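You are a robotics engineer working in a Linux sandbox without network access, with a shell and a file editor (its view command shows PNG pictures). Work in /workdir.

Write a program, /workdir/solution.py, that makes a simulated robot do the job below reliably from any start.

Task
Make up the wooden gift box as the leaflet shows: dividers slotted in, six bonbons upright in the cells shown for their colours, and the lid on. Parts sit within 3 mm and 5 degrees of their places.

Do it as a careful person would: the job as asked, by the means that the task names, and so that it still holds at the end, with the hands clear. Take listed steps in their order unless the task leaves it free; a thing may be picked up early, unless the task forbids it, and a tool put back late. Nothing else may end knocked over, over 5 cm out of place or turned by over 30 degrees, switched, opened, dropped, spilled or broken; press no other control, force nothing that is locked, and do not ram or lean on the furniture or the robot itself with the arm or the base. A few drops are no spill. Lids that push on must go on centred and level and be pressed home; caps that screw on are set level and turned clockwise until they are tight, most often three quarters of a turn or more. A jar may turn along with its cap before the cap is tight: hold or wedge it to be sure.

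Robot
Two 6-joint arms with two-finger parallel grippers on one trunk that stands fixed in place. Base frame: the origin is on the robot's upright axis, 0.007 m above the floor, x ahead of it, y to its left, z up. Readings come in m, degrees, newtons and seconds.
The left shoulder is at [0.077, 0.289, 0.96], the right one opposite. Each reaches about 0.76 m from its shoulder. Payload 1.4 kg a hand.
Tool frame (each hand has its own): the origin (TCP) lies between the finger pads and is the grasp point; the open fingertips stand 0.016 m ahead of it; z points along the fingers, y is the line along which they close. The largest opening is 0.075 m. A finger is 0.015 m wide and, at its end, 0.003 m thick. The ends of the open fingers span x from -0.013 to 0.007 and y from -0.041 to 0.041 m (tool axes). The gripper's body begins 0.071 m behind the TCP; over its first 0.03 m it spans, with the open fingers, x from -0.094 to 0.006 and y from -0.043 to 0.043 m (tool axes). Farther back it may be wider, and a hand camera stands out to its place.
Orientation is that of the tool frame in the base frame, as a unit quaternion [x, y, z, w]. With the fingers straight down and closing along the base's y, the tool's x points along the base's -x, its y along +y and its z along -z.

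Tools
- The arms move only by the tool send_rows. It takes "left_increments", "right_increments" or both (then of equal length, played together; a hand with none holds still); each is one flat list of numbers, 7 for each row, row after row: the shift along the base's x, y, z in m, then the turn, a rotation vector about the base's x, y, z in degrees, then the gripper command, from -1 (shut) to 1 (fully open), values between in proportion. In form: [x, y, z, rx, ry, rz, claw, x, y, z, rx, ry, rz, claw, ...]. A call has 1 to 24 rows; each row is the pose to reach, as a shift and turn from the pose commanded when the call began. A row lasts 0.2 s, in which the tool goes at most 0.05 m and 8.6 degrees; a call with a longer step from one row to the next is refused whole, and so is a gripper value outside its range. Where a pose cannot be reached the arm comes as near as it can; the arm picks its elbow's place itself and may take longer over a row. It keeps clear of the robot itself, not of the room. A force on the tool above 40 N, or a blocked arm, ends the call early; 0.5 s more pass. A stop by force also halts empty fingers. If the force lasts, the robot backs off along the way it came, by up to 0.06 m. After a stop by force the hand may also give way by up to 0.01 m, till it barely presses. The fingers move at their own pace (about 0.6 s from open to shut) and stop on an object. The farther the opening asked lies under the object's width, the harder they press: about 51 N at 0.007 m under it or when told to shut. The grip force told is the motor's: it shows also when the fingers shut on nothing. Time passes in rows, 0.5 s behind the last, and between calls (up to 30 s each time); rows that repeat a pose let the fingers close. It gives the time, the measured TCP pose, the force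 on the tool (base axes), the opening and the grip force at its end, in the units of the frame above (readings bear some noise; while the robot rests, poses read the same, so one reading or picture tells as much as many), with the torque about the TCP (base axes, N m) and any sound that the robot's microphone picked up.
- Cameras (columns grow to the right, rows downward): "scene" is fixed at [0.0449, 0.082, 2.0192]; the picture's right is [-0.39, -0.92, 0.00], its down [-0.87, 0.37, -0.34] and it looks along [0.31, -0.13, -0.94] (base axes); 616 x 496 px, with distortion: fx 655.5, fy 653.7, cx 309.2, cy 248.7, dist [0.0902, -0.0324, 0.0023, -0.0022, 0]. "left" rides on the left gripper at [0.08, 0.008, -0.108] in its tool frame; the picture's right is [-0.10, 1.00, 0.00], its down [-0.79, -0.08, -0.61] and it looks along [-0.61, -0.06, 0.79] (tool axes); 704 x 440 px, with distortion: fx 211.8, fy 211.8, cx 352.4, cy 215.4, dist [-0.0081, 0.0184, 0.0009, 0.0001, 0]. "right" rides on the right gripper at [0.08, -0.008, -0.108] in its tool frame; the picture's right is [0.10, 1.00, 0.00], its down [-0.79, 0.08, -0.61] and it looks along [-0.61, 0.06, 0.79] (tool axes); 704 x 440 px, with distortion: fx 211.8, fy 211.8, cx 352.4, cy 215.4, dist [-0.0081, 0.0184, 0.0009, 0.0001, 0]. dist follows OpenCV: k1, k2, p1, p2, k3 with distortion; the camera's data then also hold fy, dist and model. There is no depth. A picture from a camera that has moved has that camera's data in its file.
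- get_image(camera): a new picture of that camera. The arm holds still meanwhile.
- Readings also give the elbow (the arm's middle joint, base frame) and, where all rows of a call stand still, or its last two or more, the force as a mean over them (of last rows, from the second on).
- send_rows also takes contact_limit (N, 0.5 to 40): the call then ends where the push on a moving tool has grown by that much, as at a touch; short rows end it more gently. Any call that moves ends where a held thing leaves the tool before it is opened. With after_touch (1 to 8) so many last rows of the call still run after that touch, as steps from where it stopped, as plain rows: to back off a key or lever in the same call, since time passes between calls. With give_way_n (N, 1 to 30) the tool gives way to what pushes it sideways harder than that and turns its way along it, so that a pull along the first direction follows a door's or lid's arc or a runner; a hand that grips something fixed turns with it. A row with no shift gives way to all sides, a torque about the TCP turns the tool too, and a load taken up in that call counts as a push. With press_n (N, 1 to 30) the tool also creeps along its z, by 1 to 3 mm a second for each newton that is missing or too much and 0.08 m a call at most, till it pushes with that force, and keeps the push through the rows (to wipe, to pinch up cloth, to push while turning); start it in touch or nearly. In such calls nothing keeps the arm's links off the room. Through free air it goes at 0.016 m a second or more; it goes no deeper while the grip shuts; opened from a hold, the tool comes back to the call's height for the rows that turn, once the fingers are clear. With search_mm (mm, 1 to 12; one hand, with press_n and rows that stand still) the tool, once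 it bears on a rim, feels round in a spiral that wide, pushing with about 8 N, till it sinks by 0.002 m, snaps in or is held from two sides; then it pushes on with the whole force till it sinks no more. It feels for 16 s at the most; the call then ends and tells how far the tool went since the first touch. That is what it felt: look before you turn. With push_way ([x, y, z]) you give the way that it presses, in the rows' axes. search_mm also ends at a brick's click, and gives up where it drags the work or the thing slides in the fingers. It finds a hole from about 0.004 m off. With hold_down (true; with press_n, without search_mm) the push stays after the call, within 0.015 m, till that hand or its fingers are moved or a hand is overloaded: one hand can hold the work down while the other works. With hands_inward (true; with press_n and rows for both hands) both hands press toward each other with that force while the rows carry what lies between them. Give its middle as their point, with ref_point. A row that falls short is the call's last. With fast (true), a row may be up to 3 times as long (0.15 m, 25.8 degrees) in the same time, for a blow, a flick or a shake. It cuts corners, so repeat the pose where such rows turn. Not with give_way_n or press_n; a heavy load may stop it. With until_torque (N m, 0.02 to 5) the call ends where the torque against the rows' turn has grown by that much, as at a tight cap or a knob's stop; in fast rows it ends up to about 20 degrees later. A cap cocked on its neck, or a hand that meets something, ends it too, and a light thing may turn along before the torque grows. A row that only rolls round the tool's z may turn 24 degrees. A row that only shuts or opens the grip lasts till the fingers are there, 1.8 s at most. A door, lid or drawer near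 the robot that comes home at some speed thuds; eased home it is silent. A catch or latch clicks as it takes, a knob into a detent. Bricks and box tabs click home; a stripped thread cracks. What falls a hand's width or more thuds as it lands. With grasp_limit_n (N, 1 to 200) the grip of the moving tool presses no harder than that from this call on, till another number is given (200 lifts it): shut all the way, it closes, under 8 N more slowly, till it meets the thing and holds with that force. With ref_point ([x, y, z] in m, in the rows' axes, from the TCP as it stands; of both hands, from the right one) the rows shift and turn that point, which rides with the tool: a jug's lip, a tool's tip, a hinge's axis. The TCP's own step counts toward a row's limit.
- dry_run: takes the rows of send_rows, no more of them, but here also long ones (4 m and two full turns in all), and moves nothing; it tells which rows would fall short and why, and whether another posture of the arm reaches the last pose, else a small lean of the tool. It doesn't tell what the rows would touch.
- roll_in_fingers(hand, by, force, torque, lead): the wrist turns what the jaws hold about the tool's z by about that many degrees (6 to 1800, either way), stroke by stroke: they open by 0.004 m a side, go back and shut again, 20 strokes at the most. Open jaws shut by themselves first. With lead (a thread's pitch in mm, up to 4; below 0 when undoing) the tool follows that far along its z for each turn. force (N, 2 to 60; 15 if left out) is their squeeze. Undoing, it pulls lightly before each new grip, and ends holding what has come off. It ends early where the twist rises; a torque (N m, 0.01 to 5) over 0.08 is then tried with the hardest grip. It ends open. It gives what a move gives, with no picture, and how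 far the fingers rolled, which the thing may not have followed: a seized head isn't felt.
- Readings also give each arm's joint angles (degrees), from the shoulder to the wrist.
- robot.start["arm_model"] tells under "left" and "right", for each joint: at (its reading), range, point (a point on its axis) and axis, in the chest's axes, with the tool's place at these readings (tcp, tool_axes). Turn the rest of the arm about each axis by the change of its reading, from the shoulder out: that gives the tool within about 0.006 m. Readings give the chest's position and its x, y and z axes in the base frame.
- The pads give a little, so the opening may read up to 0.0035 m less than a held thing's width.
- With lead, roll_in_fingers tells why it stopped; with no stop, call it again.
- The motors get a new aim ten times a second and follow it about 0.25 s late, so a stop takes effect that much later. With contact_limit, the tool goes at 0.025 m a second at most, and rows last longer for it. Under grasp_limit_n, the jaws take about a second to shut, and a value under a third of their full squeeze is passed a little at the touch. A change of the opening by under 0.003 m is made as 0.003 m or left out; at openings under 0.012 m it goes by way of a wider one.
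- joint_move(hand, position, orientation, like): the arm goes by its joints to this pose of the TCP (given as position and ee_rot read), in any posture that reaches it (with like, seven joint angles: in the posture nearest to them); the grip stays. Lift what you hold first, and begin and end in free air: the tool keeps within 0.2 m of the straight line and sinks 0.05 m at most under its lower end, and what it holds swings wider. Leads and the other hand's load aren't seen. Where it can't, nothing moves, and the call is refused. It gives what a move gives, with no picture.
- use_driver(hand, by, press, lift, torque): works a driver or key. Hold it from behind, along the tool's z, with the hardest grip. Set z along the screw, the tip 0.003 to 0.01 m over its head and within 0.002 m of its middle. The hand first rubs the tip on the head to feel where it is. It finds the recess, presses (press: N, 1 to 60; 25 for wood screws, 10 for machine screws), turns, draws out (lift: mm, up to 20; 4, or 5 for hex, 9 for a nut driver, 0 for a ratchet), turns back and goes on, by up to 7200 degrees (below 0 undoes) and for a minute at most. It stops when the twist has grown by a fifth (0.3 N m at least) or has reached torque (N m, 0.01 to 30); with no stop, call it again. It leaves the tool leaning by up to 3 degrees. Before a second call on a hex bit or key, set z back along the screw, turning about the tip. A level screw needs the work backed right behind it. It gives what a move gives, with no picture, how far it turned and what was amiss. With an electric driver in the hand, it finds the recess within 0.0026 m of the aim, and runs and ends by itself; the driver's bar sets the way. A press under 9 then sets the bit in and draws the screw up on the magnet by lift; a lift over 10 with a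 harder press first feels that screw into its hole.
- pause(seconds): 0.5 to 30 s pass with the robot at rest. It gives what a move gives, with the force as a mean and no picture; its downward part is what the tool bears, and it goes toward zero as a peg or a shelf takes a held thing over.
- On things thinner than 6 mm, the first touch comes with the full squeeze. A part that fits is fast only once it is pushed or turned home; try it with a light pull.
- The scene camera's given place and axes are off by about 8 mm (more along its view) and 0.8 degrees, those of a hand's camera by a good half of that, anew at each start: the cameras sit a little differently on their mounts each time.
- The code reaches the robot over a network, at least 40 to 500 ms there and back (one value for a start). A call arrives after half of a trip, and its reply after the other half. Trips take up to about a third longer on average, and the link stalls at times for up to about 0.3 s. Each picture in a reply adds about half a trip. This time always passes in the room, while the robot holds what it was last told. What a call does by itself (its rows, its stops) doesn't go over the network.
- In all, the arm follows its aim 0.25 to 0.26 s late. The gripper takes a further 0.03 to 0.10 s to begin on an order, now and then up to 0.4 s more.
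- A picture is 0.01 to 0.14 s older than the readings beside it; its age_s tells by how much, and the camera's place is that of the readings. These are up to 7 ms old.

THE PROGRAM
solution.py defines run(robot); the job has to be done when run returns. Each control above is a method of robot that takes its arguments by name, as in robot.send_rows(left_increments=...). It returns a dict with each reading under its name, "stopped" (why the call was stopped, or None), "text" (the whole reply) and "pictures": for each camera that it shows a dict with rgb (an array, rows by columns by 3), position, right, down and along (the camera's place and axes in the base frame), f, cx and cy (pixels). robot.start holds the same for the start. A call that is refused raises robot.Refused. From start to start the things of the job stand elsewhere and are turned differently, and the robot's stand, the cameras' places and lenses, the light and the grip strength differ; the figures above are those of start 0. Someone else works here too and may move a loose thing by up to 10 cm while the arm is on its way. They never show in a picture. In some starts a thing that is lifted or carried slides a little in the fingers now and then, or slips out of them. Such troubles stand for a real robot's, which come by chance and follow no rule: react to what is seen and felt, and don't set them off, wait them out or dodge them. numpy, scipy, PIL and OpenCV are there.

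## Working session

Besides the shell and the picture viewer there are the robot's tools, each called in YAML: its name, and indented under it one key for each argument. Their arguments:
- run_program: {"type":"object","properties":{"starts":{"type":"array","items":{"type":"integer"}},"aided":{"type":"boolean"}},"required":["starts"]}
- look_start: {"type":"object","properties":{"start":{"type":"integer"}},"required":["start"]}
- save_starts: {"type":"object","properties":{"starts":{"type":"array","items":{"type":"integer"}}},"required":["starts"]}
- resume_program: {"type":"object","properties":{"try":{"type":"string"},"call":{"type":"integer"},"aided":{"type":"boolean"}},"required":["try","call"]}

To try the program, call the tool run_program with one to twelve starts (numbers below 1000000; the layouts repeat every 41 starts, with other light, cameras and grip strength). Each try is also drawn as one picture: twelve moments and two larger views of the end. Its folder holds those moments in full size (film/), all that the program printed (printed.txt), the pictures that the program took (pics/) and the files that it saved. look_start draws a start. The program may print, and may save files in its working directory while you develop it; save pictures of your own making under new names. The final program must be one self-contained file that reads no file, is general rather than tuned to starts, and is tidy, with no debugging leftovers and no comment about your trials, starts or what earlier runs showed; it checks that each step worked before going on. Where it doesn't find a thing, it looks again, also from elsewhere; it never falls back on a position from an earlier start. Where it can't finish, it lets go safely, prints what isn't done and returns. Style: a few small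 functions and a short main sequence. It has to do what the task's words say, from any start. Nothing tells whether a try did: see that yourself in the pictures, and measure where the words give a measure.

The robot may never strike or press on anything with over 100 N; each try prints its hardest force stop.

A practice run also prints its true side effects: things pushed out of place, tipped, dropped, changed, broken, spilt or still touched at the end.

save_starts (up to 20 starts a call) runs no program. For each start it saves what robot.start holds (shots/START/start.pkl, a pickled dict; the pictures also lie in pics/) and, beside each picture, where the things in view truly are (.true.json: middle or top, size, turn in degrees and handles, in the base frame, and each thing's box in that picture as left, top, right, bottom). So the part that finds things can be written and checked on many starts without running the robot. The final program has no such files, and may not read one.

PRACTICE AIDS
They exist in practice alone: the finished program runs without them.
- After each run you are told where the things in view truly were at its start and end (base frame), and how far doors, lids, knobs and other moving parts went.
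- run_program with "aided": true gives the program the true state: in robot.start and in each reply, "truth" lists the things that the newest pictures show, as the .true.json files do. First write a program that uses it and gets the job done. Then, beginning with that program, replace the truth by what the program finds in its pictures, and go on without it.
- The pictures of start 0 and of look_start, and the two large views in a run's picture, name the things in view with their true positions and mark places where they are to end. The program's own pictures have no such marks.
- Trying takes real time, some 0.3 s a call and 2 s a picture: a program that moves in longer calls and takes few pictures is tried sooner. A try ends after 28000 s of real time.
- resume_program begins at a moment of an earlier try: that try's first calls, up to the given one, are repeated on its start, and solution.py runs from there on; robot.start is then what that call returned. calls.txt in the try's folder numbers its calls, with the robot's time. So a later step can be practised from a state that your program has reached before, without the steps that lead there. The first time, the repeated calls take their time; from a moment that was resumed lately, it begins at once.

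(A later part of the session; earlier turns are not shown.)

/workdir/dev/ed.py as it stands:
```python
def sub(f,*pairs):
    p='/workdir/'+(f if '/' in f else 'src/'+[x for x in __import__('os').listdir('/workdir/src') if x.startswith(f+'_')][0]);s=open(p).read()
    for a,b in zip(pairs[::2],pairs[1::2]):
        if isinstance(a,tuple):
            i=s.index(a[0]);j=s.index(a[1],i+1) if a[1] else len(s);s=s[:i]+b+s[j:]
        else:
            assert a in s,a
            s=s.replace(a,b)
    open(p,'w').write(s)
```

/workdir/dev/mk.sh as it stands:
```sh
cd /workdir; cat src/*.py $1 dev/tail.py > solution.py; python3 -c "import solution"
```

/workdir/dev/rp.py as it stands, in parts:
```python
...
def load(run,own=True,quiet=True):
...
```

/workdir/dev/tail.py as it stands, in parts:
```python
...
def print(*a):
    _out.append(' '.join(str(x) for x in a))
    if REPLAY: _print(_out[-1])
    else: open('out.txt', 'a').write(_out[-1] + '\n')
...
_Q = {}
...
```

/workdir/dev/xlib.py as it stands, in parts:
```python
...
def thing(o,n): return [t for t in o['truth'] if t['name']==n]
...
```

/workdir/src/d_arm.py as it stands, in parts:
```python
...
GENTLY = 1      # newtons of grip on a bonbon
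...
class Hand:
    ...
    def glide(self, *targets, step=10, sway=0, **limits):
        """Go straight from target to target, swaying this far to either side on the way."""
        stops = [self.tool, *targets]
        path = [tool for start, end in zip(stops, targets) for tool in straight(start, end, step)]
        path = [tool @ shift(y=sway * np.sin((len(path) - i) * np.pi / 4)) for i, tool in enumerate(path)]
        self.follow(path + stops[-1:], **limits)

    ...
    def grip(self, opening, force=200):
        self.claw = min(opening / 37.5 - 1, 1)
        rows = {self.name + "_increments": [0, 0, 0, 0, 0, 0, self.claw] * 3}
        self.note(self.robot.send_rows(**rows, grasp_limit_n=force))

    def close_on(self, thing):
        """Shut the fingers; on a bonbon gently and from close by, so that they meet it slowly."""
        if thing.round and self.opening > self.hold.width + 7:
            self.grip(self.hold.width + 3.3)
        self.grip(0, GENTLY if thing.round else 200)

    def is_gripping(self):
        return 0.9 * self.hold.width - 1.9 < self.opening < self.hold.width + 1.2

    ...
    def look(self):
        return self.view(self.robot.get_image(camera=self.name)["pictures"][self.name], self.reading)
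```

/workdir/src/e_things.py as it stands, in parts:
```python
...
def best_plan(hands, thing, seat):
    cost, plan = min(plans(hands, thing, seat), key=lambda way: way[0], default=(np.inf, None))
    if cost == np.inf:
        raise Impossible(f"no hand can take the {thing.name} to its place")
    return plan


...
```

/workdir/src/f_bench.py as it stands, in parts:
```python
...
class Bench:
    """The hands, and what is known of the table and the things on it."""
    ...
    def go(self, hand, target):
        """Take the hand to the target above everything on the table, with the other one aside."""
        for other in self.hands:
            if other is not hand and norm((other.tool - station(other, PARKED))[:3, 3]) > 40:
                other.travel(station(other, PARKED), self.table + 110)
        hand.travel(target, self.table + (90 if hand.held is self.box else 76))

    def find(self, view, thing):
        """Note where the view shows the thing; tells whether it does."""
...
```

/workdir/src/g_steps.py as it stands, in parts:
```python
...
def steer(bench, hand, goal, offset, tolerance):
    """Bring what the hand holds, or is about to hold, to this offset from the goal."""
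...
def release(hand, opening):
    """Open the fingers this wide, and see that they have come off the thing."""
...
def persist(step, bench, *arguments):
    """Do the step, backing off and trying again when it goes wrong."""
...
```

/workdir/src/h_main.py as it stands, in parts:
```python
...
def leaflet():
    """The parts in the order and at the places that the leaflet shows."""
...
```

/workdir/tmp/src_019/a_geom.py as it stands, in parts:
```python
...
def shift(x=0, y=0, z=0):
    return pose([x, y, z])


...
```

run_program:
  starts: [77,62,104]
  aided: true

```text
start 77: the program ran to its end; ended at 462 s after 316 calls; force stops 0; side effects: none; picture: runs/030_start77/film.png
truly, at the start (base frame, m): wooden gift box middle [0.414, 0.019, 0.756], turned -95.0 degrees; long divider middle [0.494, 0.287, 0.757], turned 29.0 degrees; short divider middle [0.514, 0.252, 0.757], turned 29.0 degrees; short divider middle [0.533, 0.218, 0.757], turned 29.0 degrees; brown bonbon middle [0.493, -0.136, 0.752], turned 96.0 degrees; purple bonbon middle [0.551, -0.13, 0.752], turned 96.0 degrees; green bonbon middle [0.556, -0.188, 0.752], turned 96.0 degrees; orange bonbon middle [0.608, -0.125, 0.752], turned 96.0 degrees; pink bonbon middle [0.614, -0.182, 0.752], turned 96.0 degrees; white bonbon middle [0.672, -0.177, 0.752], turned 96.0 degrees; gift box lid middle [0.597, 0.019, 0.75], turned -99.0 degrees; slat rack middle [0.514, 0.252, 0.745], turned -61.0 degrees; yellow bonbon middle [0.498, -0.193, 0.752], turned 96.0 degrees
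truly, at the end (base frame, m): wooden gift box middle [0.414, 0.019, 0.756], turned -95.0 degrees; long divider middle [0.494, 0.287, 0.757], turned 29.0 degrees; short divider middle [0.514, 0.252, 0.757], turned 29.0 degrees; short divider middle [0.533, 0.218, 0.757], turned 29.0 degrees; brown bonbon middle [0.494, -0.134, 0.752], turned 96.0 degrees; purple bonbon middle [0.551, -0.129, 0.752], turned 96.0 degrees; green bonbon middle [0.556, -0.188, 0.752], turned 95.0 degrees; orange bonbon middle [0.609, -0.125, 0.752], turned 92.0 degrees; pink bonbon middle [0.614, -0.182, 0.752], turned 95.0 degrees; white bonbon middle [0.672, -0.177, 0.752], turned 96.0 degrees; gift box lid middle [0.597, 0.019, 0.75], turned -99.0 degrees; yellow bonbon middle [0.498, -0.193, 0.752], turned 96.0 degrees; bonbon dish middle [0.582, -0.156, 0.74], turned -84.0 degrees; blue bonbon middle [0.666, -0.119, 0.752], turned 96.0 degrees; slat rack middle [0.514, 0.252, 0.745], turned -61.0 degrees; gift box leaflet middle [0.869, 0.068, 0.868], turned -80.0 degrees
/8>30.9 30.9>26.9/8>30.9 30.9>26.9/8>30.9 30.9>27.1/7>31.1 31.1>26.9/8>30.9 0.752 0
END calls 316 pics 27 t 461.9 cpu 10

start 62: the program ran to its end; ended at 590 s after 321 calls; force stops 0; side effects: bonbon blueberry broken; bonbon mango broken; picture: runs/030_start62/film.png
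truly, at the start (base frame, m): wooden gift box middle [0.373, 0.094, 0.769], turned 37.0 degrees; long divider middle [0.317, 0.327, 0.77], turned 3.0 degrees; short divider middle [0.319, 0.287, 0.77], turned 3.0 degrees; short divider middle [0.322, 0.247, 0.77], turned 3.0 degrees; brown bonbon middle [0.235, -0.054, 0.766], turned 90.0 degrees; purple bonbon middle [0.293, -0.055, 0.766], turned 90.0 degrees; green bonbon middle [0.292, -0.113, 0.766], turned 90.0 degrees; orange bonbon middle [0.351, -0.055, 0.766], turned 90.0 degrees; pink bonbon middle [0.35, -0.113, 0.766], turned 90.0 degrees; white bonbon middle [0.408, -0.113, 0.766], turned 90.0 degrees; gift box lid middle [0.5, 0.276, 0.764], turned -90.0 degrees; yellow bonbon middle [0.234, -0.112, 0.766], turned 90.0 degrees; slat rack middle [0.319, 0.287, 0.758], turned -87.0 degrees; bonbon dish middle [0.322, -0.084, 0.753], turned -90.0 degrees; blue bonbon middle [0.409, -0.055, 0.766], turned 90.0 degrees; gift box leaflet middle [0.696, 0.055, 0.882], turned -83.0 degrees
truly, at the end (base frame, m): wooden gift box middle [0.373, 0.094, 0.769], turned 37.0 degrees; long divider middle [0.317, 0.327, 0.77], turned 3.0 degrees; brown bonbon middle [0.235, -0.054, 0.766], turned 90.0 degrees; purple bonbon middle [0.293, -0.055, 0.766], turned 90.0 degrees; green bonbon middle [0.292, -0.113, 0.766], turned 90.0 degrees; orange bonbon middle [0.351, -0.055, 0.766], turned 90.0 degrees; pink bonbon middle [0.351, -0.112, 0.766], turned 90.0 degrees; white bonbon middle [0.408, -0.113, 0.766], turned 90.0 degrees; gift box lid middle [0.5, 0.276, 0.764], turned -90.0 degrees; yellow bonbon middle [0.234, -0.112, 0.766], turned 90.0 degrees; bonbon dish middle [0.322, -0.084, 0.753], turned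 -90.0 degrees; blue bonbon middle [0.409, -0.055, 0.766], turned 90.0 degrees
/6>31.1 31.1>27.0/6>31.1 31.1>27.0/8>31.1 31.1>27.0/7>31.1 31.1>27.0/7>31.1 0.766 0
END calls 321 pics 26 t 590.2 cpu 12

start 104: the program ran to its end; ended at 557 s after 317 calls; force stops 0; side effects: none; picture: runs/030_start104/film.png
truly, at the start (base frame, m): wooden gift box middle [0.462, -0.053, 0.755], turned 89.0 degrees; long divider middle [0.427, 0.164, 0.756], turned 0.0 degrees; short divider middle [0.428, 0.124, 0.756], turned 0.0 degrees; short divider middle [0.428, 0.084, 0.756], turned 0.0 degrees; brown bonbon middle [0.409, -0.187, 0.752], turned 86.0 degrees; purple bonbon middle [0.466, -0.191, 0.752], turned 86.0 degrees; green bonbon middle [0.463, -0.249, 0.752], turned 86.0 degrees; orange bonbon middle [0.524, -0.195, 0.752], turned 86.0 degrees; pink bonbon middle [0.521, -0.253, 0.752], turned 86.0 degrees; white bonbon middle [0.578, -0.256, 0.752], turned 86.0 degrees; gift box lid middle [0.647, 0.104, 0.75], turned -109.0 degrees; yellow bonbon middle [0.405, -0.245, 0.752], turned 86.0 degrees; slat rack middle [0.428, 0.124, 0.744], turned -90.0 degrees; bonbon dish middle [0.493, -0.222, 0.739], turned -94.0 degrees
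truly, at the end (base frame, m): wooden gift box middle [0.462, -0.053, 0.755], turned 89.0 degrees; long divider middle [0.427, 0.164, 0.756], turned 0.0 degrees; short divider middle [0.428, 0.124, 0.756], turned 0.0 degrees; short divider middle [0.428, 0.084, 0.756], turned 0.0 degrees; brown bonbon middle [0.41, -0.187, 0.752], turned 85.0 degrees; purple bonbon middle [0.446, -0.213, 0.752], turned 86.0 degrees; green bonbon middle [0.463, -0.25, 0.752], turned 87.0 degrees; orange bonbon middle [0.525, -0.196, 0.752], turned 86.0 degrees; pink bonbon middle [0.521, -0.252, 0.752], turned 86.0 degrees; white bonbon middle [0.578, -0.256, 0.752], turned 86.0 degrees; gift box lid middle [0.647, 0.104, 0.75], turned -109.0 degrees; yellow bonbon middle [0.405, -0.245, 0.752], turned 86.0 degrees; bonbon dish middle [0.494, -0.222, 0.739], turned -94.0 degrees; blue bonbon middle [0.582, -0.199, 0.752], turned 86.0 degrees; slat rack middle [0.428, 0.124, 0.744], turned -90.0 degrees; gift box leaflet middle [0.833, -0.064, 0.868], turned -100.0 degrees
/6>30.6 30.6>28.2/2>30.9 30.9>26.9/6>30.6 30.6>28.2/2>30.9 30.9>26.9/6>30.6 0.752 0
END calls 317 pics 27 t 556.6 cpu 12
```

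```bash
cd /workdir && cat > dev/t52.py <<'EOF'
import re, glob, sys
for f in sorted(glob.glob('runs/%s*/out.txt' % sys.argv[1])):
    print(f)
    for l in open(f):
        if l.startswith('EXP'):
            m = re.findall(r'([\d.]+)>([\d./]+)>([\d.]+)', l)
            if m: print(l.split()[1], min(x[0] for x in m), max(x[0] for x in m), '|', *[x[1][1:] for x in m], '|', min(x[2] for x in m), max(x[2] for x in m))
            else: print(l[:80].strip())
EOF
python3 dev/t52.py 030
```

```text
runs/030_start104/out.txt
purple 30.6 31.6 | 7.5/4 7.5/4 7.2/6 7.5/4 6.2/11 6.9/7 7.5/4 7.5/5 7.9/3 7.5/4 7.5/5 6.9/6 | 30.6 31.6
green 30.6 31.6 | 7.5/4 7.5/4 5.8/11 6.5/7 6.5/7 7.9/2 7.5/3 6.9/6 7.2/4 7.5/3 6.5/7 6.9/5 | 30.6 31.6
pink 30.6 31.3 | 8.2/2 7.5/3 7.5/4 7.2/4 7.9/3 7.5/4 7.5/5 7.9/3 7.5/4 7.5/4 6.9/6 6.2/11 | 30.6 31.3
orange 30.3 31.3 | 7.9/3 7.5/4 7.9/3 7.5/4 7.5/5 7.9/2 6.2/11 6.9/6 7.5/4 7.2/5 7.5/3 7.2/4 | 30.6 31.3
brown 30.6 31.3 | 7.9/4 6.9/6 6.5/7 7.9/2 6.9/6 6.5/7 7.9/2 6.9/6 8.2/2 6.9/6 8.2/2 6.9/6 | 30.6 30.9
runs/030_start62/out.txt
purple 30.7 31.1 | 7.8/1 6.6/0 6.6/0 7.8/0 7.8/0 7.8/0 7.8/0 6.6/0 6.6/0 6.6/0 6.6/0 6.6/0 | 30.7 30.7
green 30.3 31.4 | 7.8/5 6.6/12 6.6/12 6.6/12 6.6/13 6.6/13 6.6/13 6.6/12 6.3/13 6.3/13 6.6/12 7.8/4 | 30.3 31.4
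pink 30.3 31.4 | 7.8/4 6.6/12 8.1/3 6.6/11 8.1/3 7.0/8 7.8/4 7.8/4 7.8/4 7.4/5 8.1/3 7.8/4 | 30.3 31.4
orange 30.3 31.1 | 7.0/8 7.8/4 6.6/12 7.4/6 7.4/5 7.4/6 7.4/5 7.4/0 6.3/0 6.3/0 6.3/0 6.3/0 | 30.7 31.4
brown 30.7 31.1 | 7.0/7 7.0/7 7.0/8 7.0/7 7.0/7 7.0/7 7.0/7 7.0/6 7.0/6 7.0/8 7.0/7 7.0/7 | 31.1 31.1
runs/030_start77/out.txt
purple 30.4 31.5 | 7.7/5 7.5/5 7.5/5 7.5/6 7.3/5 7.9/3 7.7/4 7.5/5 7.5/5 7.5/6 8.1/3 6.5/11 | 30.4 31.5
green 30.7 31.5 | 7.9/3 7.5/4 5.8/11 7.3/3 7.7/2 7.3/3 7.7/2 7.3/3 7.7/2 7.3/4 7.7/2 6.2/7 | 30.7 31.5
pink 30.7 31.5 | 7.9/3 6.2/12 7.9/3 7.5/4 7.3/5 7.9/3 6.9/8 7.5/4 7.3/5 7.9/4 7.7/4 7.5/5 | 30.7 31.5
orange 30.2 31.1 | 7.1/3 7.7/4 7.5/5 7.3/5 7.3/6 7.3/5 7.9/4 7.5/4 7.5/5 7.3/5 7.3/5 7.3/5 | 30.7 31.5
brown 30.9 31.3 | 7.9/3 7.1/7 6.9/8 7.1/8 7.1/7 6.9/7 7.1/7 6.9/8 6.9/8 6.9/8 7.1/7 6.9/8 | 30.9 31.1
```

```bash
cd /workdir && cat > dev/x1.py <<'EOF'


def run(robot):
    bench = Bench(robot, leaflet())
    persist(survey, bench)
    for name in ('purple', 'green', 'pink', 'orange', 'brown'):
      try:
        part = [p for p in bench.parts if name in p.name][0]
        plan = best_plan(bench.hands, part, part.pose)
        hand = plan.hand; hand.hold, hand.grasp = plan.hold, inv(plan.hold.tool); _Q['facing'] = plan.facing
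        hand.grip(44)
        for i in range(2):
            bench.go(hand, part.pose @ shift(z=24) @ plan.facing @ plan.hold.tool)
            bench.find(hand.look(), part)
        steer(bench, hand, part, plan.facing, (2, 2, 2, 3, 3, 3))
        o = []
        for i in range(25):
            for k in range(8):
                hand.grip(31)
                if abs(hand.opening - 31) < 0.45: break
                hand.grip(35)
            w = hand.opening; hand.grip(0, 1); a, f = hand.opening, REC.last[hand.name + '_grip_force']
            hand.grip(44, 1)
            print('EXP', name, k, w, a, f)
      except Trouble as e: print('BAD', name, e)
      hand.grip(44)
      hand.glide(shift(z=45) @ hand.tool)
EOF
cat > dev/t52.py <<'EOF'
import glob, sys, numpy as np
for f in sorted(glob.glob('runs/%s*/out.txt' % sys.argv[1])):
    L = [l.split()[1:] for l in open(f) if l.startswith('EXP')]
    for n in dict.fromkeys(l[0] for l in L):
        A = np.array([l[1:] for l in L if l[0] == n], float)
        print(f[5:-8], n, 'tries %.1f' % A[:, 0].mean(), 'w', *np.percentile(A[:, 2], [0, 10, 50, 90, 100]).round(1), 'F', *np.percentile(A[:, 3], [0, 50, 100]).round(1), 'odd', *['%d:%.1f>%.1f/%.0f' % (i, *a[1:]) for i, a in enumerate(A) if a[2] < 27][:3])
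EOF
sh dev/mk.sh dev/x1.py
```

```text
(no output)
```

run_program:
  starts: [77,62,44]
  aided: true

```text
start 77: the program ran to its end; ended at 1249 s after 898 calls; force stops 0; side effects: none; picture: runs/031_start77/film.png
truly, at the start (base frame, m): wooden gift box middle [0.414, 0.019, 0.756], turned -95.0 degrees; long divider middle [0.494, 0.287, 0.757], turned 29.0 degrees; short divider middle [0.514, 0.252, 0.757], turned 29.0 degrees; short divider middle [0.533, 0.218, 0.757], turned 29.0 degrees; brown bonbon middle [0.493, -0.136, 0.752], turned 96.0 degrees; purple bonbon middle [0.551, -0.13, 0.752], turned 96.0 degrees; green bonbon middle [0.556, -0.188, 0.752], turned 96.0 degrees; orange bonbon middle [0.608, -0.125, 0.752], turned 96.0 degrees; pink bonbon middle [0.614, -0.182, 0.752], turned 96.0 degrees; white bonbon middle [0.672, -0.177, 0.752], turned 96.0 degrees; gift box lid middle [0.597, 0.019, 0.75], turned -99.0 degrees; slat rack middle [0.514, 0.252, 0.745], turned -61.0 degrees; yellow bonbon middle [0.498, -0.193, 0.752], turned 96.0 degrees
truly, at the end (base frame, m): wooden gift box middle [0.414, 0.019, 0.756], turned -95.0 degrees; short divider middle [0.514, 0.252, 0.757], turned 29.0 degrees; short divider middle [0.533, 0.218, 0.757], turned 29.0 degrees; brown bonbon middle [0.497, -0.136, 0.752], turned 99.0 degrees; purple bonbon middle [0.555, -0.132, 0.752], turned 99.0 degrees; green bonbon middle [0.578, -0.186, 0.752], turned 108.0 degrees; orange bonbon middle [0.611, -0.125, 0.752], turned 94.0 degrees; pink bonbon middle [0.614, -0.182, 0.752], turned 96.0 degrees; white bonbon middle [0.672, -0.177, 0.752], turned 96.0 degrees; gift box lid middle [0.597, 0.019, 0.75],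 turned -99.0 degrees; yellow bonbon middle [0.498, -0.193, 0.752], turned 96.0 degrees; bonbon dish middle [0.582, -0.156, 0.74], turned -84.0 degrees; blue bonbon middle [0.666, -0.119, 0.752], turned 96.0 degrees; slat rack middle [0.514, 0.252, 0.745], turned -61.0 degrees; gift box leaflet middle [0.869, 0.068, 0.868], turned -80.0 degrees
 7 34.4 28.6 0.2
EXP brown 0 30.700000000000003 27.3 4.6
EXP brown 7 35.5 27.3 4.2
END calls 898 pics 28 t 1249.1 cpu 13

start 62: the program ran to its end; ended at 1139 s after 642 calls; force stops 0; side effects: none; picture: runs/031_start62/film.png
truly, at the start (base frame, m): wooden gift box middle [0.373, 0.094, 0.769], turned 37.0 degrees; long divider middle [0.317, 0.327, 0.77], turned 3.0 degrees; short divider middle [0.319, 0.287, 0.77], turned 3.0 degrees; short divider middle [0.322, 0.247, 0.77], turned 3.0 degrees; brown bonbon middle [0.235, -0.054, 0.766], turned 90.0 degrees; purple bonbon middle [0.293, -0.055, 0.766], turned 90.0 degrees; green bonbon middle [0.292, -0.113, 0.766], turned 90.0 degrees; orange bonbon middle [0.351, -0.055, 0.766], turned 90.0 degrees; pink bonbon middle [0.35, -0.113, 0.766], turned 90.0 degrees; white bonbon middle [0.408, -0.113, 0.766], turned 90.0 degrees; gift box lid middle [0.5, 0.276, 0.764], turned -90.0 degrees; yellow bonbon middle [0.234, -0.112, 0.766], turned 90.0 degrees; slat rack middle [0.319, 0.287, 0.758], turned -87.0 degrees; bonbon dish middle [0.322, -0.084, 0.753], turned -90.0 degrees; blue bonbon middle [0.409, -0.055, 0.766], turned 90.0 degrees; gift box leaflet middle [0.696, 0.055, 0.882], turned -83.0 degrees
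truly, at the end (base frame, m): wooden gift box middle [0.373, 0.094, 0.769], turned 37.0 degrees; long divider middle [0.317, 0.327, 0.77], turned 3.0 degrees; short divider middle [0.319, 0.287, 0.77], turned 3.0 degrees; short divider middle [0.322, 0.247, 0.77], turned 3.0 degrees; brown bonbon middle [0.236, -0.053, 0.766], turned 90.0 degrees; purple bonbon middle [0.293, -0.054, 0.766], turned 90.0 degrees; green bonbon middle [0.292, -0.113, 0.766], turned 90.0 degrees; orange bonbon middle [0.354, -0.055, 0.766], turned 91.0 degrees; pink bonbon middle [0.35, -0.113, 0.766], turned 90.0 degrees; white bonbon middle [0.408, -0.113, 0.766], turned 90.0 degrees; gift box lid middle [0.5, 0.276, 0.764], turned -90.0 degrees; yellow bonbon middle [0.234, -0.112, 0.766], turned 90.0 degrees; bonbon dish middle [0.322, -0.084, 0.753], turned -90.0 degrees; blue bonbon middle [0.409, -0.055, 0.766], turned 90.0 degrees; slat rack middle [0.319, 0.287, 0.758], turned -87.0 degrees
99998 27.799999999999997 3.7
EXP brown 0 30.700000000000003 27.400000000000002 4.3
END calls 642 pics 25 t 1139.0 cpu 15

start 44: the program ran to its end; ended at 1616 s after 1089 calls; force stops 0; side effects: none; picture: runs/031_start44/film.png
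truly, at the start (base frame, m): wooden gift box middle [0.642, 0.003, 0.765], turned -56.0 degrees; long divider middle [0.464, 0.208, 0.766], turned -11.0 degrees; short divider middle [0.456, 0.169, 0.766], turned -11.0 degrees; short divider middle [0.448, 0.13, 0.766], turned -11.0 degrees; brown bonbon middle [0.438, -0.152, 0.762], turned 70.0 degrees; purple bonbon middle [0.493, -0.172, 0.762], turned 70.0 degrees; green bonbon middle [0.473, -0.226, 0.762], turned 70.0 degrees; orange bonbon middle [0.547, -0.191, 0.762], turned 70.0 degrees; pink bonbon middle [0.528, -0.246, 0.762], turned 70.0 degrees; white bonbon middle [0.582, -0.266, 0.762], turned 70.0 degrees; gift box lid middle [0.686, 0.236, 0.759], turned -90.0 degrees; yellow bonbon middle [0.419, -0.207, 0.762], turned 70.0 degrees; slat rack middle [0.456, 0.169, 0.754], turned -101.0 degrees; bonbon dish middle [0.51, -0.209, 0.749], turned -110.0 degrees
truly, at the end (base frame, m): wooden gift box middle [0.642, 0.003, 0.765], turned -56.0 degrees; long divider middle [0.464, 0.208, 0.766], turned -11.0 degrees; short divider middle [0.456, 0.169, 0.766], turned -11.0 degrees; short divider middle [0.448, 0.13, 0.766], turned -11.0 degrees; brown bonbon middle [0.439, -0.153, 0.762], turned 70.0 degrees; purple bonbon middle [0.494, -0.173, 0.762], turned 69.0 degrees; green bonbon middle [0.474, -0.227, 0.762], turned 69.0 degrees; orange bonbon middle [0.548, -0.192, 0.762], turned 69.0 degrees; pink bonbon middle [0.53, -0.246, 0.762], turned 71.0 degrees; white bonbon middle [0.583, -0.266, 0.762], turned 70.0 degrees; gift box lid middle [0.686, 0.236, 0.759], turned -90.0 degrees; yellow bonbon middle [0.419, -0.207, 0.762], turned 70.0 degrees; bonbon dish middle [0.51, -0.209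, 0.749], turned -110.0 degrees; blue bonbon middle [0.602, -0.211, 0.762], turned 70.0 degrees; slat rack middle [0.456, 0.169, 0.754], turned -101.0 degrees; gift box leaflet middle [0.852, -0.076, 0.878], turned -89.0 degrees
0 31.3 27.7 2.7
EXP brown 0 30.900000000000002 27.5 3.3
EXP brown 7 35.5 27.3 4.1
END calls 1089 pics 26 t 1615.5 cpu 13
```

```bash
cd /workdir && python3 dev/t52.py 031
```

```text
031_start44 purple tries 2.0 w 27.3 27.3 27.5 28.5 28.8 F 0.7 3.0 4.6 odd
031_start44 green tries 2.2 w 27.3 27.3 27.7 28.6 28.8 F 0.6 2.8 4.5 odd
031_start44 pink tries 3.4 w 27.3 27.3 27.5 28.4 28.8 F 0.6 4.2 5.0 odd
031_start44 orange tries 2.0 w 27.3 27.3 27.5 28.0 28.8 F 0.8 3.0 4.4 odd
031_start44 brown tries 2.5 w 27.3 27.3 27.5 28.6 28.8 F 0.9 3.2 4.8 odd
031_start62 purple tries 0.0 w 27.8 27.8 28.1 28.7 28.9 F 1.6 4.0 5.6 odd
031_start62 green tries 1.1 w 27.4 27.6 27.8 28.5 28.9 F 1.0 4.1 5.3 odd
031_start62 pink tries 0.3 w 27.4 27.8 27.8 28.1 28.5 F 1.9 3.7 5.2 odd
031_start62 orange tries 1.1 w 27.4 27.8 28.1 28.9 28.9 F 0.7 3.0 4.9 odd
031_start62 brown tries 1.1 w 27.4 27.4 28.1 28.9 28.9 F 0.6 2.7 4.3 odd
031_start77 purple tries 2.0 w 27.1 27.3 27.3 27.7 28.3 F 1.9 3.7 5.2 odd
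031_start77 green tries 2.8 w 0.0 10.6 27.5 28.5 28.8 F 0.0 3.9 23.5 odd 17:35.5>26.5/5 18:35.5>26.7/2 21:35.5>26.9/2
031_start77 orange tries 2.5 w 27.3 27.3 27.3 28.3 28.6 F 0.8 3.9 5.1 odd
031_start77 brown tries 2.5 w 27.3 27.3 27.5 28.1 28.8 F 0.2 3.7 5.2 odd
```

```bash
cd /workdir && python3 - <<'EOF'
import glob, numpy as np, pickle, collections
for f in sorted(glob.glob('runs/031*/out.txt')):
    A = np.array([l.split()[2:] for l in open(f) if l.startswith('EXP')], float).round(1)
    print(f, np.bincount(A[:, 0].astype(int)))
    print('  ', ' | '.join('%.1f n%d %.1f-%.1f-%.1f' % (p, (A[:, 1] == p).sum(), *np.percentile(A[A[:, 1] == p, 2], [0, 50, 100])) for p in np.unique(A[:, 1])))
    st, log = pickle.load(open(f[:-7] + 'log.pkl', 'rb'))
    S = [(round((kw['right_increments'][-1] + 1) * 37.5, 1), round(o['right_gripper_width'] * 1e3, 1)) for n, kw, o in log if 'right_increments' in kw]
    for a in (44, 35): print('  from', a, sorted(collections.Counter(S[i][1] for i in range(1, len(S)) if S[i][0] == 31 and S[i - 1][0] == a).items()))
EOF
```

```text
runs/031_start44/out.txt [82  0  0  0  0  0  0 43]
   30.7 n28 27.3-27.5-28.1 | 30.9 n20 27.5-27.5-28.1 | 31.1 n11 27.5-27.7-28.3 | 31.3 n23 27.7-27.7-28.6 | 34.4 n2 28.8-28.8-28.8 | 35.5 n41 27.3-27.3-28.8
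  from 44 [(30.4, 15), (30.7, 28), (30.9, 20), (31.1, 11), (31.3, 23), (31.5, 28)]
  from 35 [(30.4, 105), (31.5, 196)]
runs/031_start62/out.txt [112   0   0   0   0   0   0  13]
   30.7 n55 27.4-27.8-28.5 | 31.1 n39 27.8-27.8-28.5 | 31.4 n18 28.1-28.1-28.9 | 34.4 n8 28.1-28.9-28.9 | 35.5 n5 27.4-28.9-28.9
  from 44 [(30.3, 9), (30.7, 32), (31.1, 25), (31.4, 9)]
  from 35 [(30.3, 63)]
runs/031_start77/out.txt [65  0  0  0  0  0  0 35]
   30.7 n22 0.0-27.3-28.1 | 30.9 n14 0.0-27.5-28.1 | 31.1 n4 27.5-27.7-28.3 | 31.3 n25 27.3-27.7-28.6 | 34.4 n4 28.6-28.8-28.8 | 35.5 n31 0.0-27.3-28.8
  from 44 [(30.4, 7), (30.7, 22), (30.9, 14), (31.1, 4), (31.3, 25), (31.5, 28)]
  from 35 [(30.4, 49), (31.5, 196)]
```

```bash
cd /workdir/dev && cat > e6.py <<'EOF'
from ed import sub
sub('d', 'GENTLY = 1      # newtons of grip on a bonbon\n', 'GENTLY = 1      # newtons of grip on a bonbon\nSNUG = 31       # the opening that just clears a bonbon\n',
 ('    def close_on', '    def is_gripping'), '''    def close_on(self, thing):
        self.grip(0, GENTLY if thing.round else 200)

''')
sub('g', 'hand.spread = hold.width + (16 if not boxed else 2.5 if thing.round else 8)', 'hand.spread = SNUG if boxed and thing.round else hold.width + (8 if boxed else 16)',
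 '''    hand.close_on(thing)
    if not hand.is_gripping():
        hand.grip(hand.opening + 3)''', '''    if thing.round:     # from close by, the fingers meet it softly
        hand.grip(SNUG)
    hand.close_on(thing)
    if not hand.is_gripping():
        hand.grip(hand.spread, GENTLY)''',
 '''    release(hand, hand.hold.width + 2.5)
    if not comes_free''', '''    release(hand, SNUG)
    if not comes_free''')
EOF
python3 e6.py; cd ..; sh dev/mk.sh
```

```text
(no output)
```

run_program:
  starts: [77,104,54,125,132,135]
  aided: true

```text
start 77: the program ran to its end; ended at 916 s after 445 calls; force stops 0; side effects: none; picture: runs/032_start77/film.png
truly, at the start (base frame, m): wooden gift box middle [0.414, 0.019, 0.756], turned -95.0 degrees; long divider middle [0.494, 0.287, 0.757], turned 29.0 degrees; short divider middle [0.514, 0.252, 0.757], turned 29.0 degrees; short divider middle [0.533, 0.218, 0.757], turned 29.0 degrees; brown bonbon middle [0.493, -0.136, 0.752], turned 96.0 degrees; purple bonbon middle [0.551, -0.13, 0.752], turned 96.0 degrees; green bonbon middle [0.556, -0.188, 0.752], turned 96.0 degrees; orange bonbon middle [0.608, -0.125, 0.752], turned 96.0 degrees; pink bonbon middle [0.614, -0.182, 0.752], turned 96.0 degrees; white bonbon middle [0.672, -0.177, 0.752], turned 96.0 degrees; gift box lid middle [0.597, 0.019, 0.75], turned -99.0 degrees; slat rack middle [0.514, 0.252, 0.745], turned -61.0 degrees; yellow bonbon middle [0.498, -0.193, 0.752], turned 96.0 degrees
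truly, at the end (base frame, m): wooden gift box middle [0.406, 0.019, 0.756], turned -96.0 degrees; long divider middle [0.406, 0.02, 0.75], turned -96.0 degrees; short divider middle [0.404, -0.002, 0.75], turned -7.0 degrees; short divider middle [0.409, 0.042, 0.75], turned -7.0 degrees; brown bonbon middle [0.384, 0.022, 0.753], turned -178.0 degrees; purple bonbon middle [0.424, -0.028, 0.753], turned 176.0 degrees; green bonbon middle [0.39, 0.069, 0.753], turned 174.0 degrees; orange bonbon middle [0.434, 0.063, 0.753], turned -177.0 degrees; pink bonbon middle [0.376, -0.019, 0.753], turned 162.0 degrees; white bonbon middle [0.429, 0.017, 0.753], turned 163.0 degrees; gift box lid middle [0.597, 0.019, 0.75], turned -99.0 degrees; slat rack middle [0.513, 0.254, 0.745], turned -61.0 degrees; yellow bonbon middle [0.498, -0.193, 0.752], turned 96.0 degrees
Stopping, as the pink bonbon is nowhere to be seen. Not in place: pink bonbon, lid
END calls 445 pics 155 t 916.1 cpu 23

start 104: the program ran to its end; ended at 943 s after 369 calls; force stops 0; side effects: none; picture: runs/032_start104/film.png
truly, at the start (base frame, m): wooden gift box middle [0.462, -0.053, 0.755], turned 89.0 degrees; long divider middle [0.427, 0.164, 0.756], turned 0.0 degrees; short divider middle [0.428, 0.124, 0.756], turned 0.0 degrees; short divider middle [0.428, 0.084, 0.756], turned 0.0 degrees; brown bonbon middle [0.409, -0.187, 0.752], turned 86.0 degrees; purple bonbon middle [0.466, -0.191, 0.752], turned 86.0 degrees; green bonbon middle [0.463, -0.249, 0.752], turned 86.0 degrees; orange bonbon middle [0.524, -0.195, 0.752], turned 86.0 degrees; pink bonbon middle [0.521, -0.253, 0.752], turned 86.0 degrees; white bonbon middle [0.578, -0.256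, 0.752], turned 86.0 degrees; gift box lid middle [0.647, 0.104, 0.75], turned -109.0 degrees; yellow bonbon middle [0.405, -0.245, 0.752], turned 86.0 degrees; slat rack middle [0.428, 0.124, 0.744], turned -90.0 degrees; bonbon dish middle [0.493, -0.222, 0.739], turned -94.0 degrees
truly, at the end (base frame, m): wooden gift box middle [0.459, -0.046, 0.755], turned 90.0 degrees; gift box lid middle [0.46, -0.046, 0.783], turned -90.0 degrees; yellow bonbon middle [0.405, -0.245, 0.752], turned 86.0 degrees; bonbon dish middle [0.494, -0.222, 0.739], turned -94.0 degrees; slat rack middle [0.427, 0.123, 0.744], turned -90.0 degrees; blue bonbon middle [0.582, -0.199, 0.752], turned 86.0 degrees
END calls 369 pics 116 t 942.8 cpu 24

start 54: the program ran to its end; ended at 660 s after 307 calls; force stops 0; side effects: none; picture: runs/032_start54/film.png
truly, at the start (base frame, m): wooden gift box middle [0.578, -0.117, 0.767], turned -161.0 degrees; long divider middle [0.501, 0.171, 0.768], turned -1.0 degrees; short divider middle [0.5, 0.131, 0.768], turned -1.0 degrees; short divider middle [0.499, 0.091, 0.768], turned -1.0 degrees; brown bonbon middle [0.389, -0.265, 0.764], turned 91.0 degrees; purple bonbon middle [0.447, -0.264, 0.764], turned 91.0 degrees; green bonbon middle [0.448, -0.322, 0.764], turned 91.0 degrees; orange bonbon middle [0.505, -0.263, 0.764], turned 91.0 degrees; pink bonbon middle [0.506, -0.321, 0.764], turned 91.0 degrees; white bonbon middle [0.564, -0.32, 0.764], turned 91.0 degrees; gift box lid middle [0.638, 0.058, 0.761], turned -100.0 degrees; yellow bonbon middle [0.39, -0.323, 0.764], turned 91.0 degrees; slat rack middle [0.5, 0.131, 0.756], turned -91.0 degrees; bonbon dish middle [0.477, -0.292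, 0.751], turned -89.0 degrees
truly, at the end (base frame, m): wooden gift box middle [0.422, -0.018, 0.767], turned -159.0 degrees; long divider middle [0.423, -0.018, 0.761], turned 20.0 degrees; short divider middle [0.402, -0.026, 0.761], turned -70.0 degrees; short divider middle [0.49, 0.105, 0.774], turned -2.0 degrees; brown bonbon middle [0.389, -0.265, 0.764], turned 91.0 degrees; purple bonbon middle [0.447, -0.264, 0.764], turned 91.0 degrees; green bonbon middle [0.448, -0.322, 0.764], turned 91.0 degrees; orange bonbon middle [0.505, -0.263, 0.764], turned 91.0 degrees; pink bonbon middle [0.506, -0.321, 0.764], turned 91.0 degrees; white bonbon middle [0.564, -0.32, 0.764], turned 91.0 degrees; gift box lid middle [0.638, 0.058, 0.761], turned -100.0 degrees; yellow bonbon middle [0.39, -0.323, 0.764], turned 91.0 degrees; bonbon dish middle [0.477, -0.292, 0.751], turned -89.0 degrees; blue bonbon middle [0.563, -0.262, 0.764], turned 91.0 degrees; slat rack middle [0.49, 0.148, 0.756], turned -91.0 degrees
bonbon, brown bonbon, pink bonbon, orange bonbon, white bonbon, purple bonbon, lid
END calls 307 pics 118 t 660.0 cpu 27

start 125: the program ran to its end; ended at 878 s after 419 calls; force stops 0; side effects: none; picture: runs/032_start125/film.png
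truly, at the start (base frame, m): wooden gift box middle [0.427, 0.076, 0.751], turned 116.0 degrees; long divider middle [0.404, 0.288, 0.752], turned 36.0 degrees; short divider middle [0.428, 0.256, 0.752], turned 36.0 degrees; short divider middle [0.451, 0.224, 0.752], turned 36.0 degrees; brown bonbon middle [0.381, -0.081, 0.748], turned 93.0 degrees; purple bonbon middle [0.439, -0.079, 0.748], turned 93.0 degrees; green bonbon middle [0.441, -0.137, 0.748], turned 93.0 degrees; orange bonbon middle [0.497, -0.076, 0.748], turned 93.0 degrees; pink bonbon middle [0.499, -0.134, 0.748], turned 93.0 degrees; white bonbon middle [0.557, -0.131, 0.748], turned 93.0 degrees; gift box lid middle [0.575, 0.183, 0.745], turned -82.0 degrees; slat rack middle [0.428, 0.256, 0.74], turned -54.0 degrees; bonbon dish middle [0.469, -0.106, 0.735], turned -87.0 degrees; yellow bonbon middle [0.383, -0.139, 0.748], turned 93.0 degrees; blue bonbon middle [0.555, -0.073, 0.748], turned 93.0 degrees
truly, at the end (base frame, m): wooden gift box middle [0.419, 0.081, 0.751], turned 116.0 degrees; gift box lid middle [0.419, 0.081, 0.779], turned -64.0 degrees; slat rack middle [0.428, 0.256, 0.74], turned -54.0 degrees; yellow bonbon middle [0.383, -0.139, 0.748], turned 93.0 degrees; bonbon dish middle [0.469, -0.106, 0.735], turned -87.0 degrees; price rail middle [0.65, 0.643, 0.757], turned 5.0 degrees
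Trying again: the brown bonbon is not where it was
END calls 419 pics 136 t 878.0 cpu 20

start 132: the program ran to its end; ended at 973 s after 453 calls; force stops 0; side effects: none; picture: runs/032_start132/film.png
truly, at the start (base frame, m): wooden gift box middle [0.482, 0.089, 0.769], turned -174.0 degrees; long divider middle [0.338, 0.274, 0.77], turned -6.0 degrees; short divider middle [0.334, 0.235, 0.77], turned -6.0 degrees; short divider middle [0.33, 0.195, 0.77], turned -6.0 degrees; brown bonbon middle [0.382, -0.104, 0.766], turned 85.0 degrees; purple bonbon middle [0.44, -0.109, 0.766], turned 85.0 degrees; green bonbon middle [0.435, -0.167, 0.766], turned 85.0 degrees; orange bonbon middle [0.498, -0.114, 0.766], turned 85.0 degrees; pink bonbon middle [0.493, -0.172, 0.766], turned 85.0 degrees; white bonbon middle [0.55, -0.177, 0.766], turned 85.0 degrees; gift box lid middle [0.493, 0.281, 0.764], turned 91.0 degrees; slat rack middle [0.334, 0.235, 0.758], turned -96.0 degrees; yellow bonbon middle [0.377, -0.162, 0.766], turned 85.0 degrees; bonbon dish middle [0.466, -0.141, 0.753], turned -95.0 degrees
truly, at the end (base frame, m): wooden gift box middle [0.472, 0.091, 0.769], turned -172.0 degrees; gift box lid middle [0.471, 0.091, 0.797], turned -172.0 degrees; slat rack middle [0.334, 0.233, 0.758], turned -96.0 degrees; yellow bonbon middle [0.377, -0.162, 0.766], turned 85.0 degrees; bonbon dish middle [0.466, -0.141, 0.753], turned -95.0 degrees; price rail middle [0.631, 0.614, 0.775], turned 1.0 degrees; cross brace middle [0.63, 0.66, 0.781], turned 1.0 degrees; blue bonbon middle [0.556, -0.12, 0.766], turned 85.0 degrees
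END calls 453 pics 154 t 973.2 cpu 24

start 135: the program ran to its end; ended at 928 s after 376 calls; force stops 0; side effects: none; picture: runs/032_start135/film.png
truly, at the start (base frame, m): wooden gift box middle [0.452, 0.02, 0.763], turned -96.0 degrees; long divider middle [0.315, 0.223, 0.764], turned -14.0 degrees; short divider middle [0.306, 0.184, 0.764], turned -14.0 degrees; short divider middle [0.296, 0.145, 0.764], turned -14.0 degrees; brown bonbon middle [0.359, -0.117, 0.76], turned 70.0 degrees; purple bonbon middle [0.414, -0.136, 0.76], turned 70.0 degrees; green bonbon middle [0.394, -0.191, 0.76], turned 70.0 degrees; orange bonbon middle [0.468, -0.155, 0.76], turned 70.0 degrees; pink bonbon middle [0.449, -0.21, 0.76], turned 70.0 degrees; white bonbon middle [0.504, -0.229, 0.76], turned 70.0 degrees; gift box lid middle [0.555, 0.221, 0.758], turned 91.0 degrees; yellow bonbon middle [0.34, -0.171, 0.76], turned 70.0 degrees; bonbon dish middle [0.431, -0.173, 0.747], turned -110.0 degrees; blue bonbon middle [0.523, -0.175, 0.76], turned 70.0 degrees; slat rack middle [0.306, 0.184, 0.752], turned -104.0 degrees
truly, at the end (base frame, m): wooden gift box middle [0.449, 0.028, 0.763], turned -96.0 degrees; gift box lid middle [0.449, 0.028, 0.791], turned 84.0 degrees; slat rack middle [0.306, 0.183, 0.752], turned -104.0 degrees; yellow bonbon middle [0.34, -0.171, 0.76], turned 70.0 degrees; bonbon dish middle [0.431, -0.173, 0.747], turned -110.0 degrees; blue bonbon middle [0.523, -0.175, 0.76], turned 70.0 degrees; price rail middle [0.647, 0.551, 0.769], turned -4.0 degrees; cross brace middle [0.651, 0.597, 0.775], turned -4.0 degrees; header sign middle [0.654, 0.643, 0.788], turned -4.0 degrees; board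 rack middle [0.654, 0.643, 0.755], turned -94.0 degrees
END calls 376 pics 120 t 927.9 cpu 22
```

```bash
cd /workdir && dev/b 032 | cut -c1-600
```

```text
032_start104 lo51 0.0/1.0; sh80 0.3/1.4; sh108 0.0/0.4; gr137 0.9/1.0; br163 1.7/1.7; pi188 1.2/1.8; or219 2.3/2.2; or250 0.6/0.7; wh274 1.3/1.7; pu305 1.3/2.0; lo309 0.3/1.4; sh313 0.0/1.3; sh318 0.3/1.0; gr322 0.9/1.3; br324 1.6/0.8; pi327 1.1/1.8; or332 0.6/0.7; wh337 1.3/1.6; pu339 1.6/2.0; li366 0.8/1.0
032_start125 lo51 0.0/0.0; sh76 0.3/1.3; sh104 0.0/0.3; gr136 1.5/0.6; !brown is not where it was#142; br170 3.2/3.4; br197 7.5/7.0; br224 6.4/5.2; br251 1.0/1.2; pi284 0.5/1.1; or310 0.6/0.4; wh343 1.1/1.7; pu369 0.6/1.0; lo371 0.0/1.0; sh373 0.0/1.2; sh376 2.1/1.3; gr378 1.4/0.6; br380 1.0/1.1; pi384 0.5/0.8; or389 0.6/0.7; wh391 1.1/1.7; pu395 0.7/1.0; li417 0.4/0.0
032_start132 lo49 0.0/1.0; sh77 0.0/1.1; sh106 0.0/0.3; gr133 1.6/1.6; br156 8.7/8.1; br181 0.7/1.9; pi210 0.2/1.3; or237 0.2/0.1; wh270 1.5/1.5; pu297 1.0/0.4; lo300 0.3/0.0; sh303 0.6/0.1; sh306 3.6/0.1; sh335 0.3/1.0; gr337 4.8/4.7; gr366 1.0/0.9; br368 1.1/1.5; pi371 0.3/0.9; or373 3.0/3.0; or402 0.5/0.1; wh404 0.7/1.2; pu406 1.2/1.4; lo408 0.3/1.0; sh410 0.6/0.1; sh413 0.6/0.9; gr415 1.1/0.4; br417 1.0/0.9; pi420 0.4/0.1; or422 0.5/0.1; wh424 0.7/1.2; pu426 1.2/1.4; li451 1.1/1.0
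032_start135 lo49 0.0/0.0; sh78 0.3/0.3; sh105 0.3/0.3; gr134 1.3/1.7; br166 2.3/1.5; br195 1.9/2.8; pi220 0.2/0.8; or250 0.7/0.2; wh287 0.2/0.9; pu311 1.3/0.6; lo316 0.0/1.0; sh320 0.6/0.3; sh324 0.0/0.7; gr329 1.3/1.7; br331 1.9/2.8; pi335 0.2/0.2; or340 0.7/0.2; wh345 0.2/0.9; pu347 1.3/0.6; li373 0.9/0.0
032_start54 CARRY box [ 568 -126 17] [440 -40 29]; lo67 0.0/0.0; !box is not where it was#82; !box is not where it was#99; sh130 inf/0.6; !hand does not come into line with short#140; !short is caught#169; !short is caught#192; !short is caught#213; !short is caught#234; !short is caught#255; !short is caught#277; !box is not where it was#295; Stopping, as a step went wrong too often. Not in place: shor
032_start77 lo51 0.0/0.0; !box is not where it was#69; sh98 0.3/0.7; sh124 0.3/1.2; gr153 1.1/0.8; !box has come up with fingers#184; br202 0.5/0.4; pi225 1.6/1.9; or259 1.2/1.3; wh293 0.5/1.4; pu325 2.3/2.6; pu364 0.8/0.6; lo369 0.3/1.0; sh373 0.3/1.1; sh376 0.0/1.2; gr381 2.3/3.5; br383 3.3/3.8; br418 0.7/0.8; pi421 inf/4.9; Stopping, as the pink bonbon is nowhere to be seen. Not in p
```

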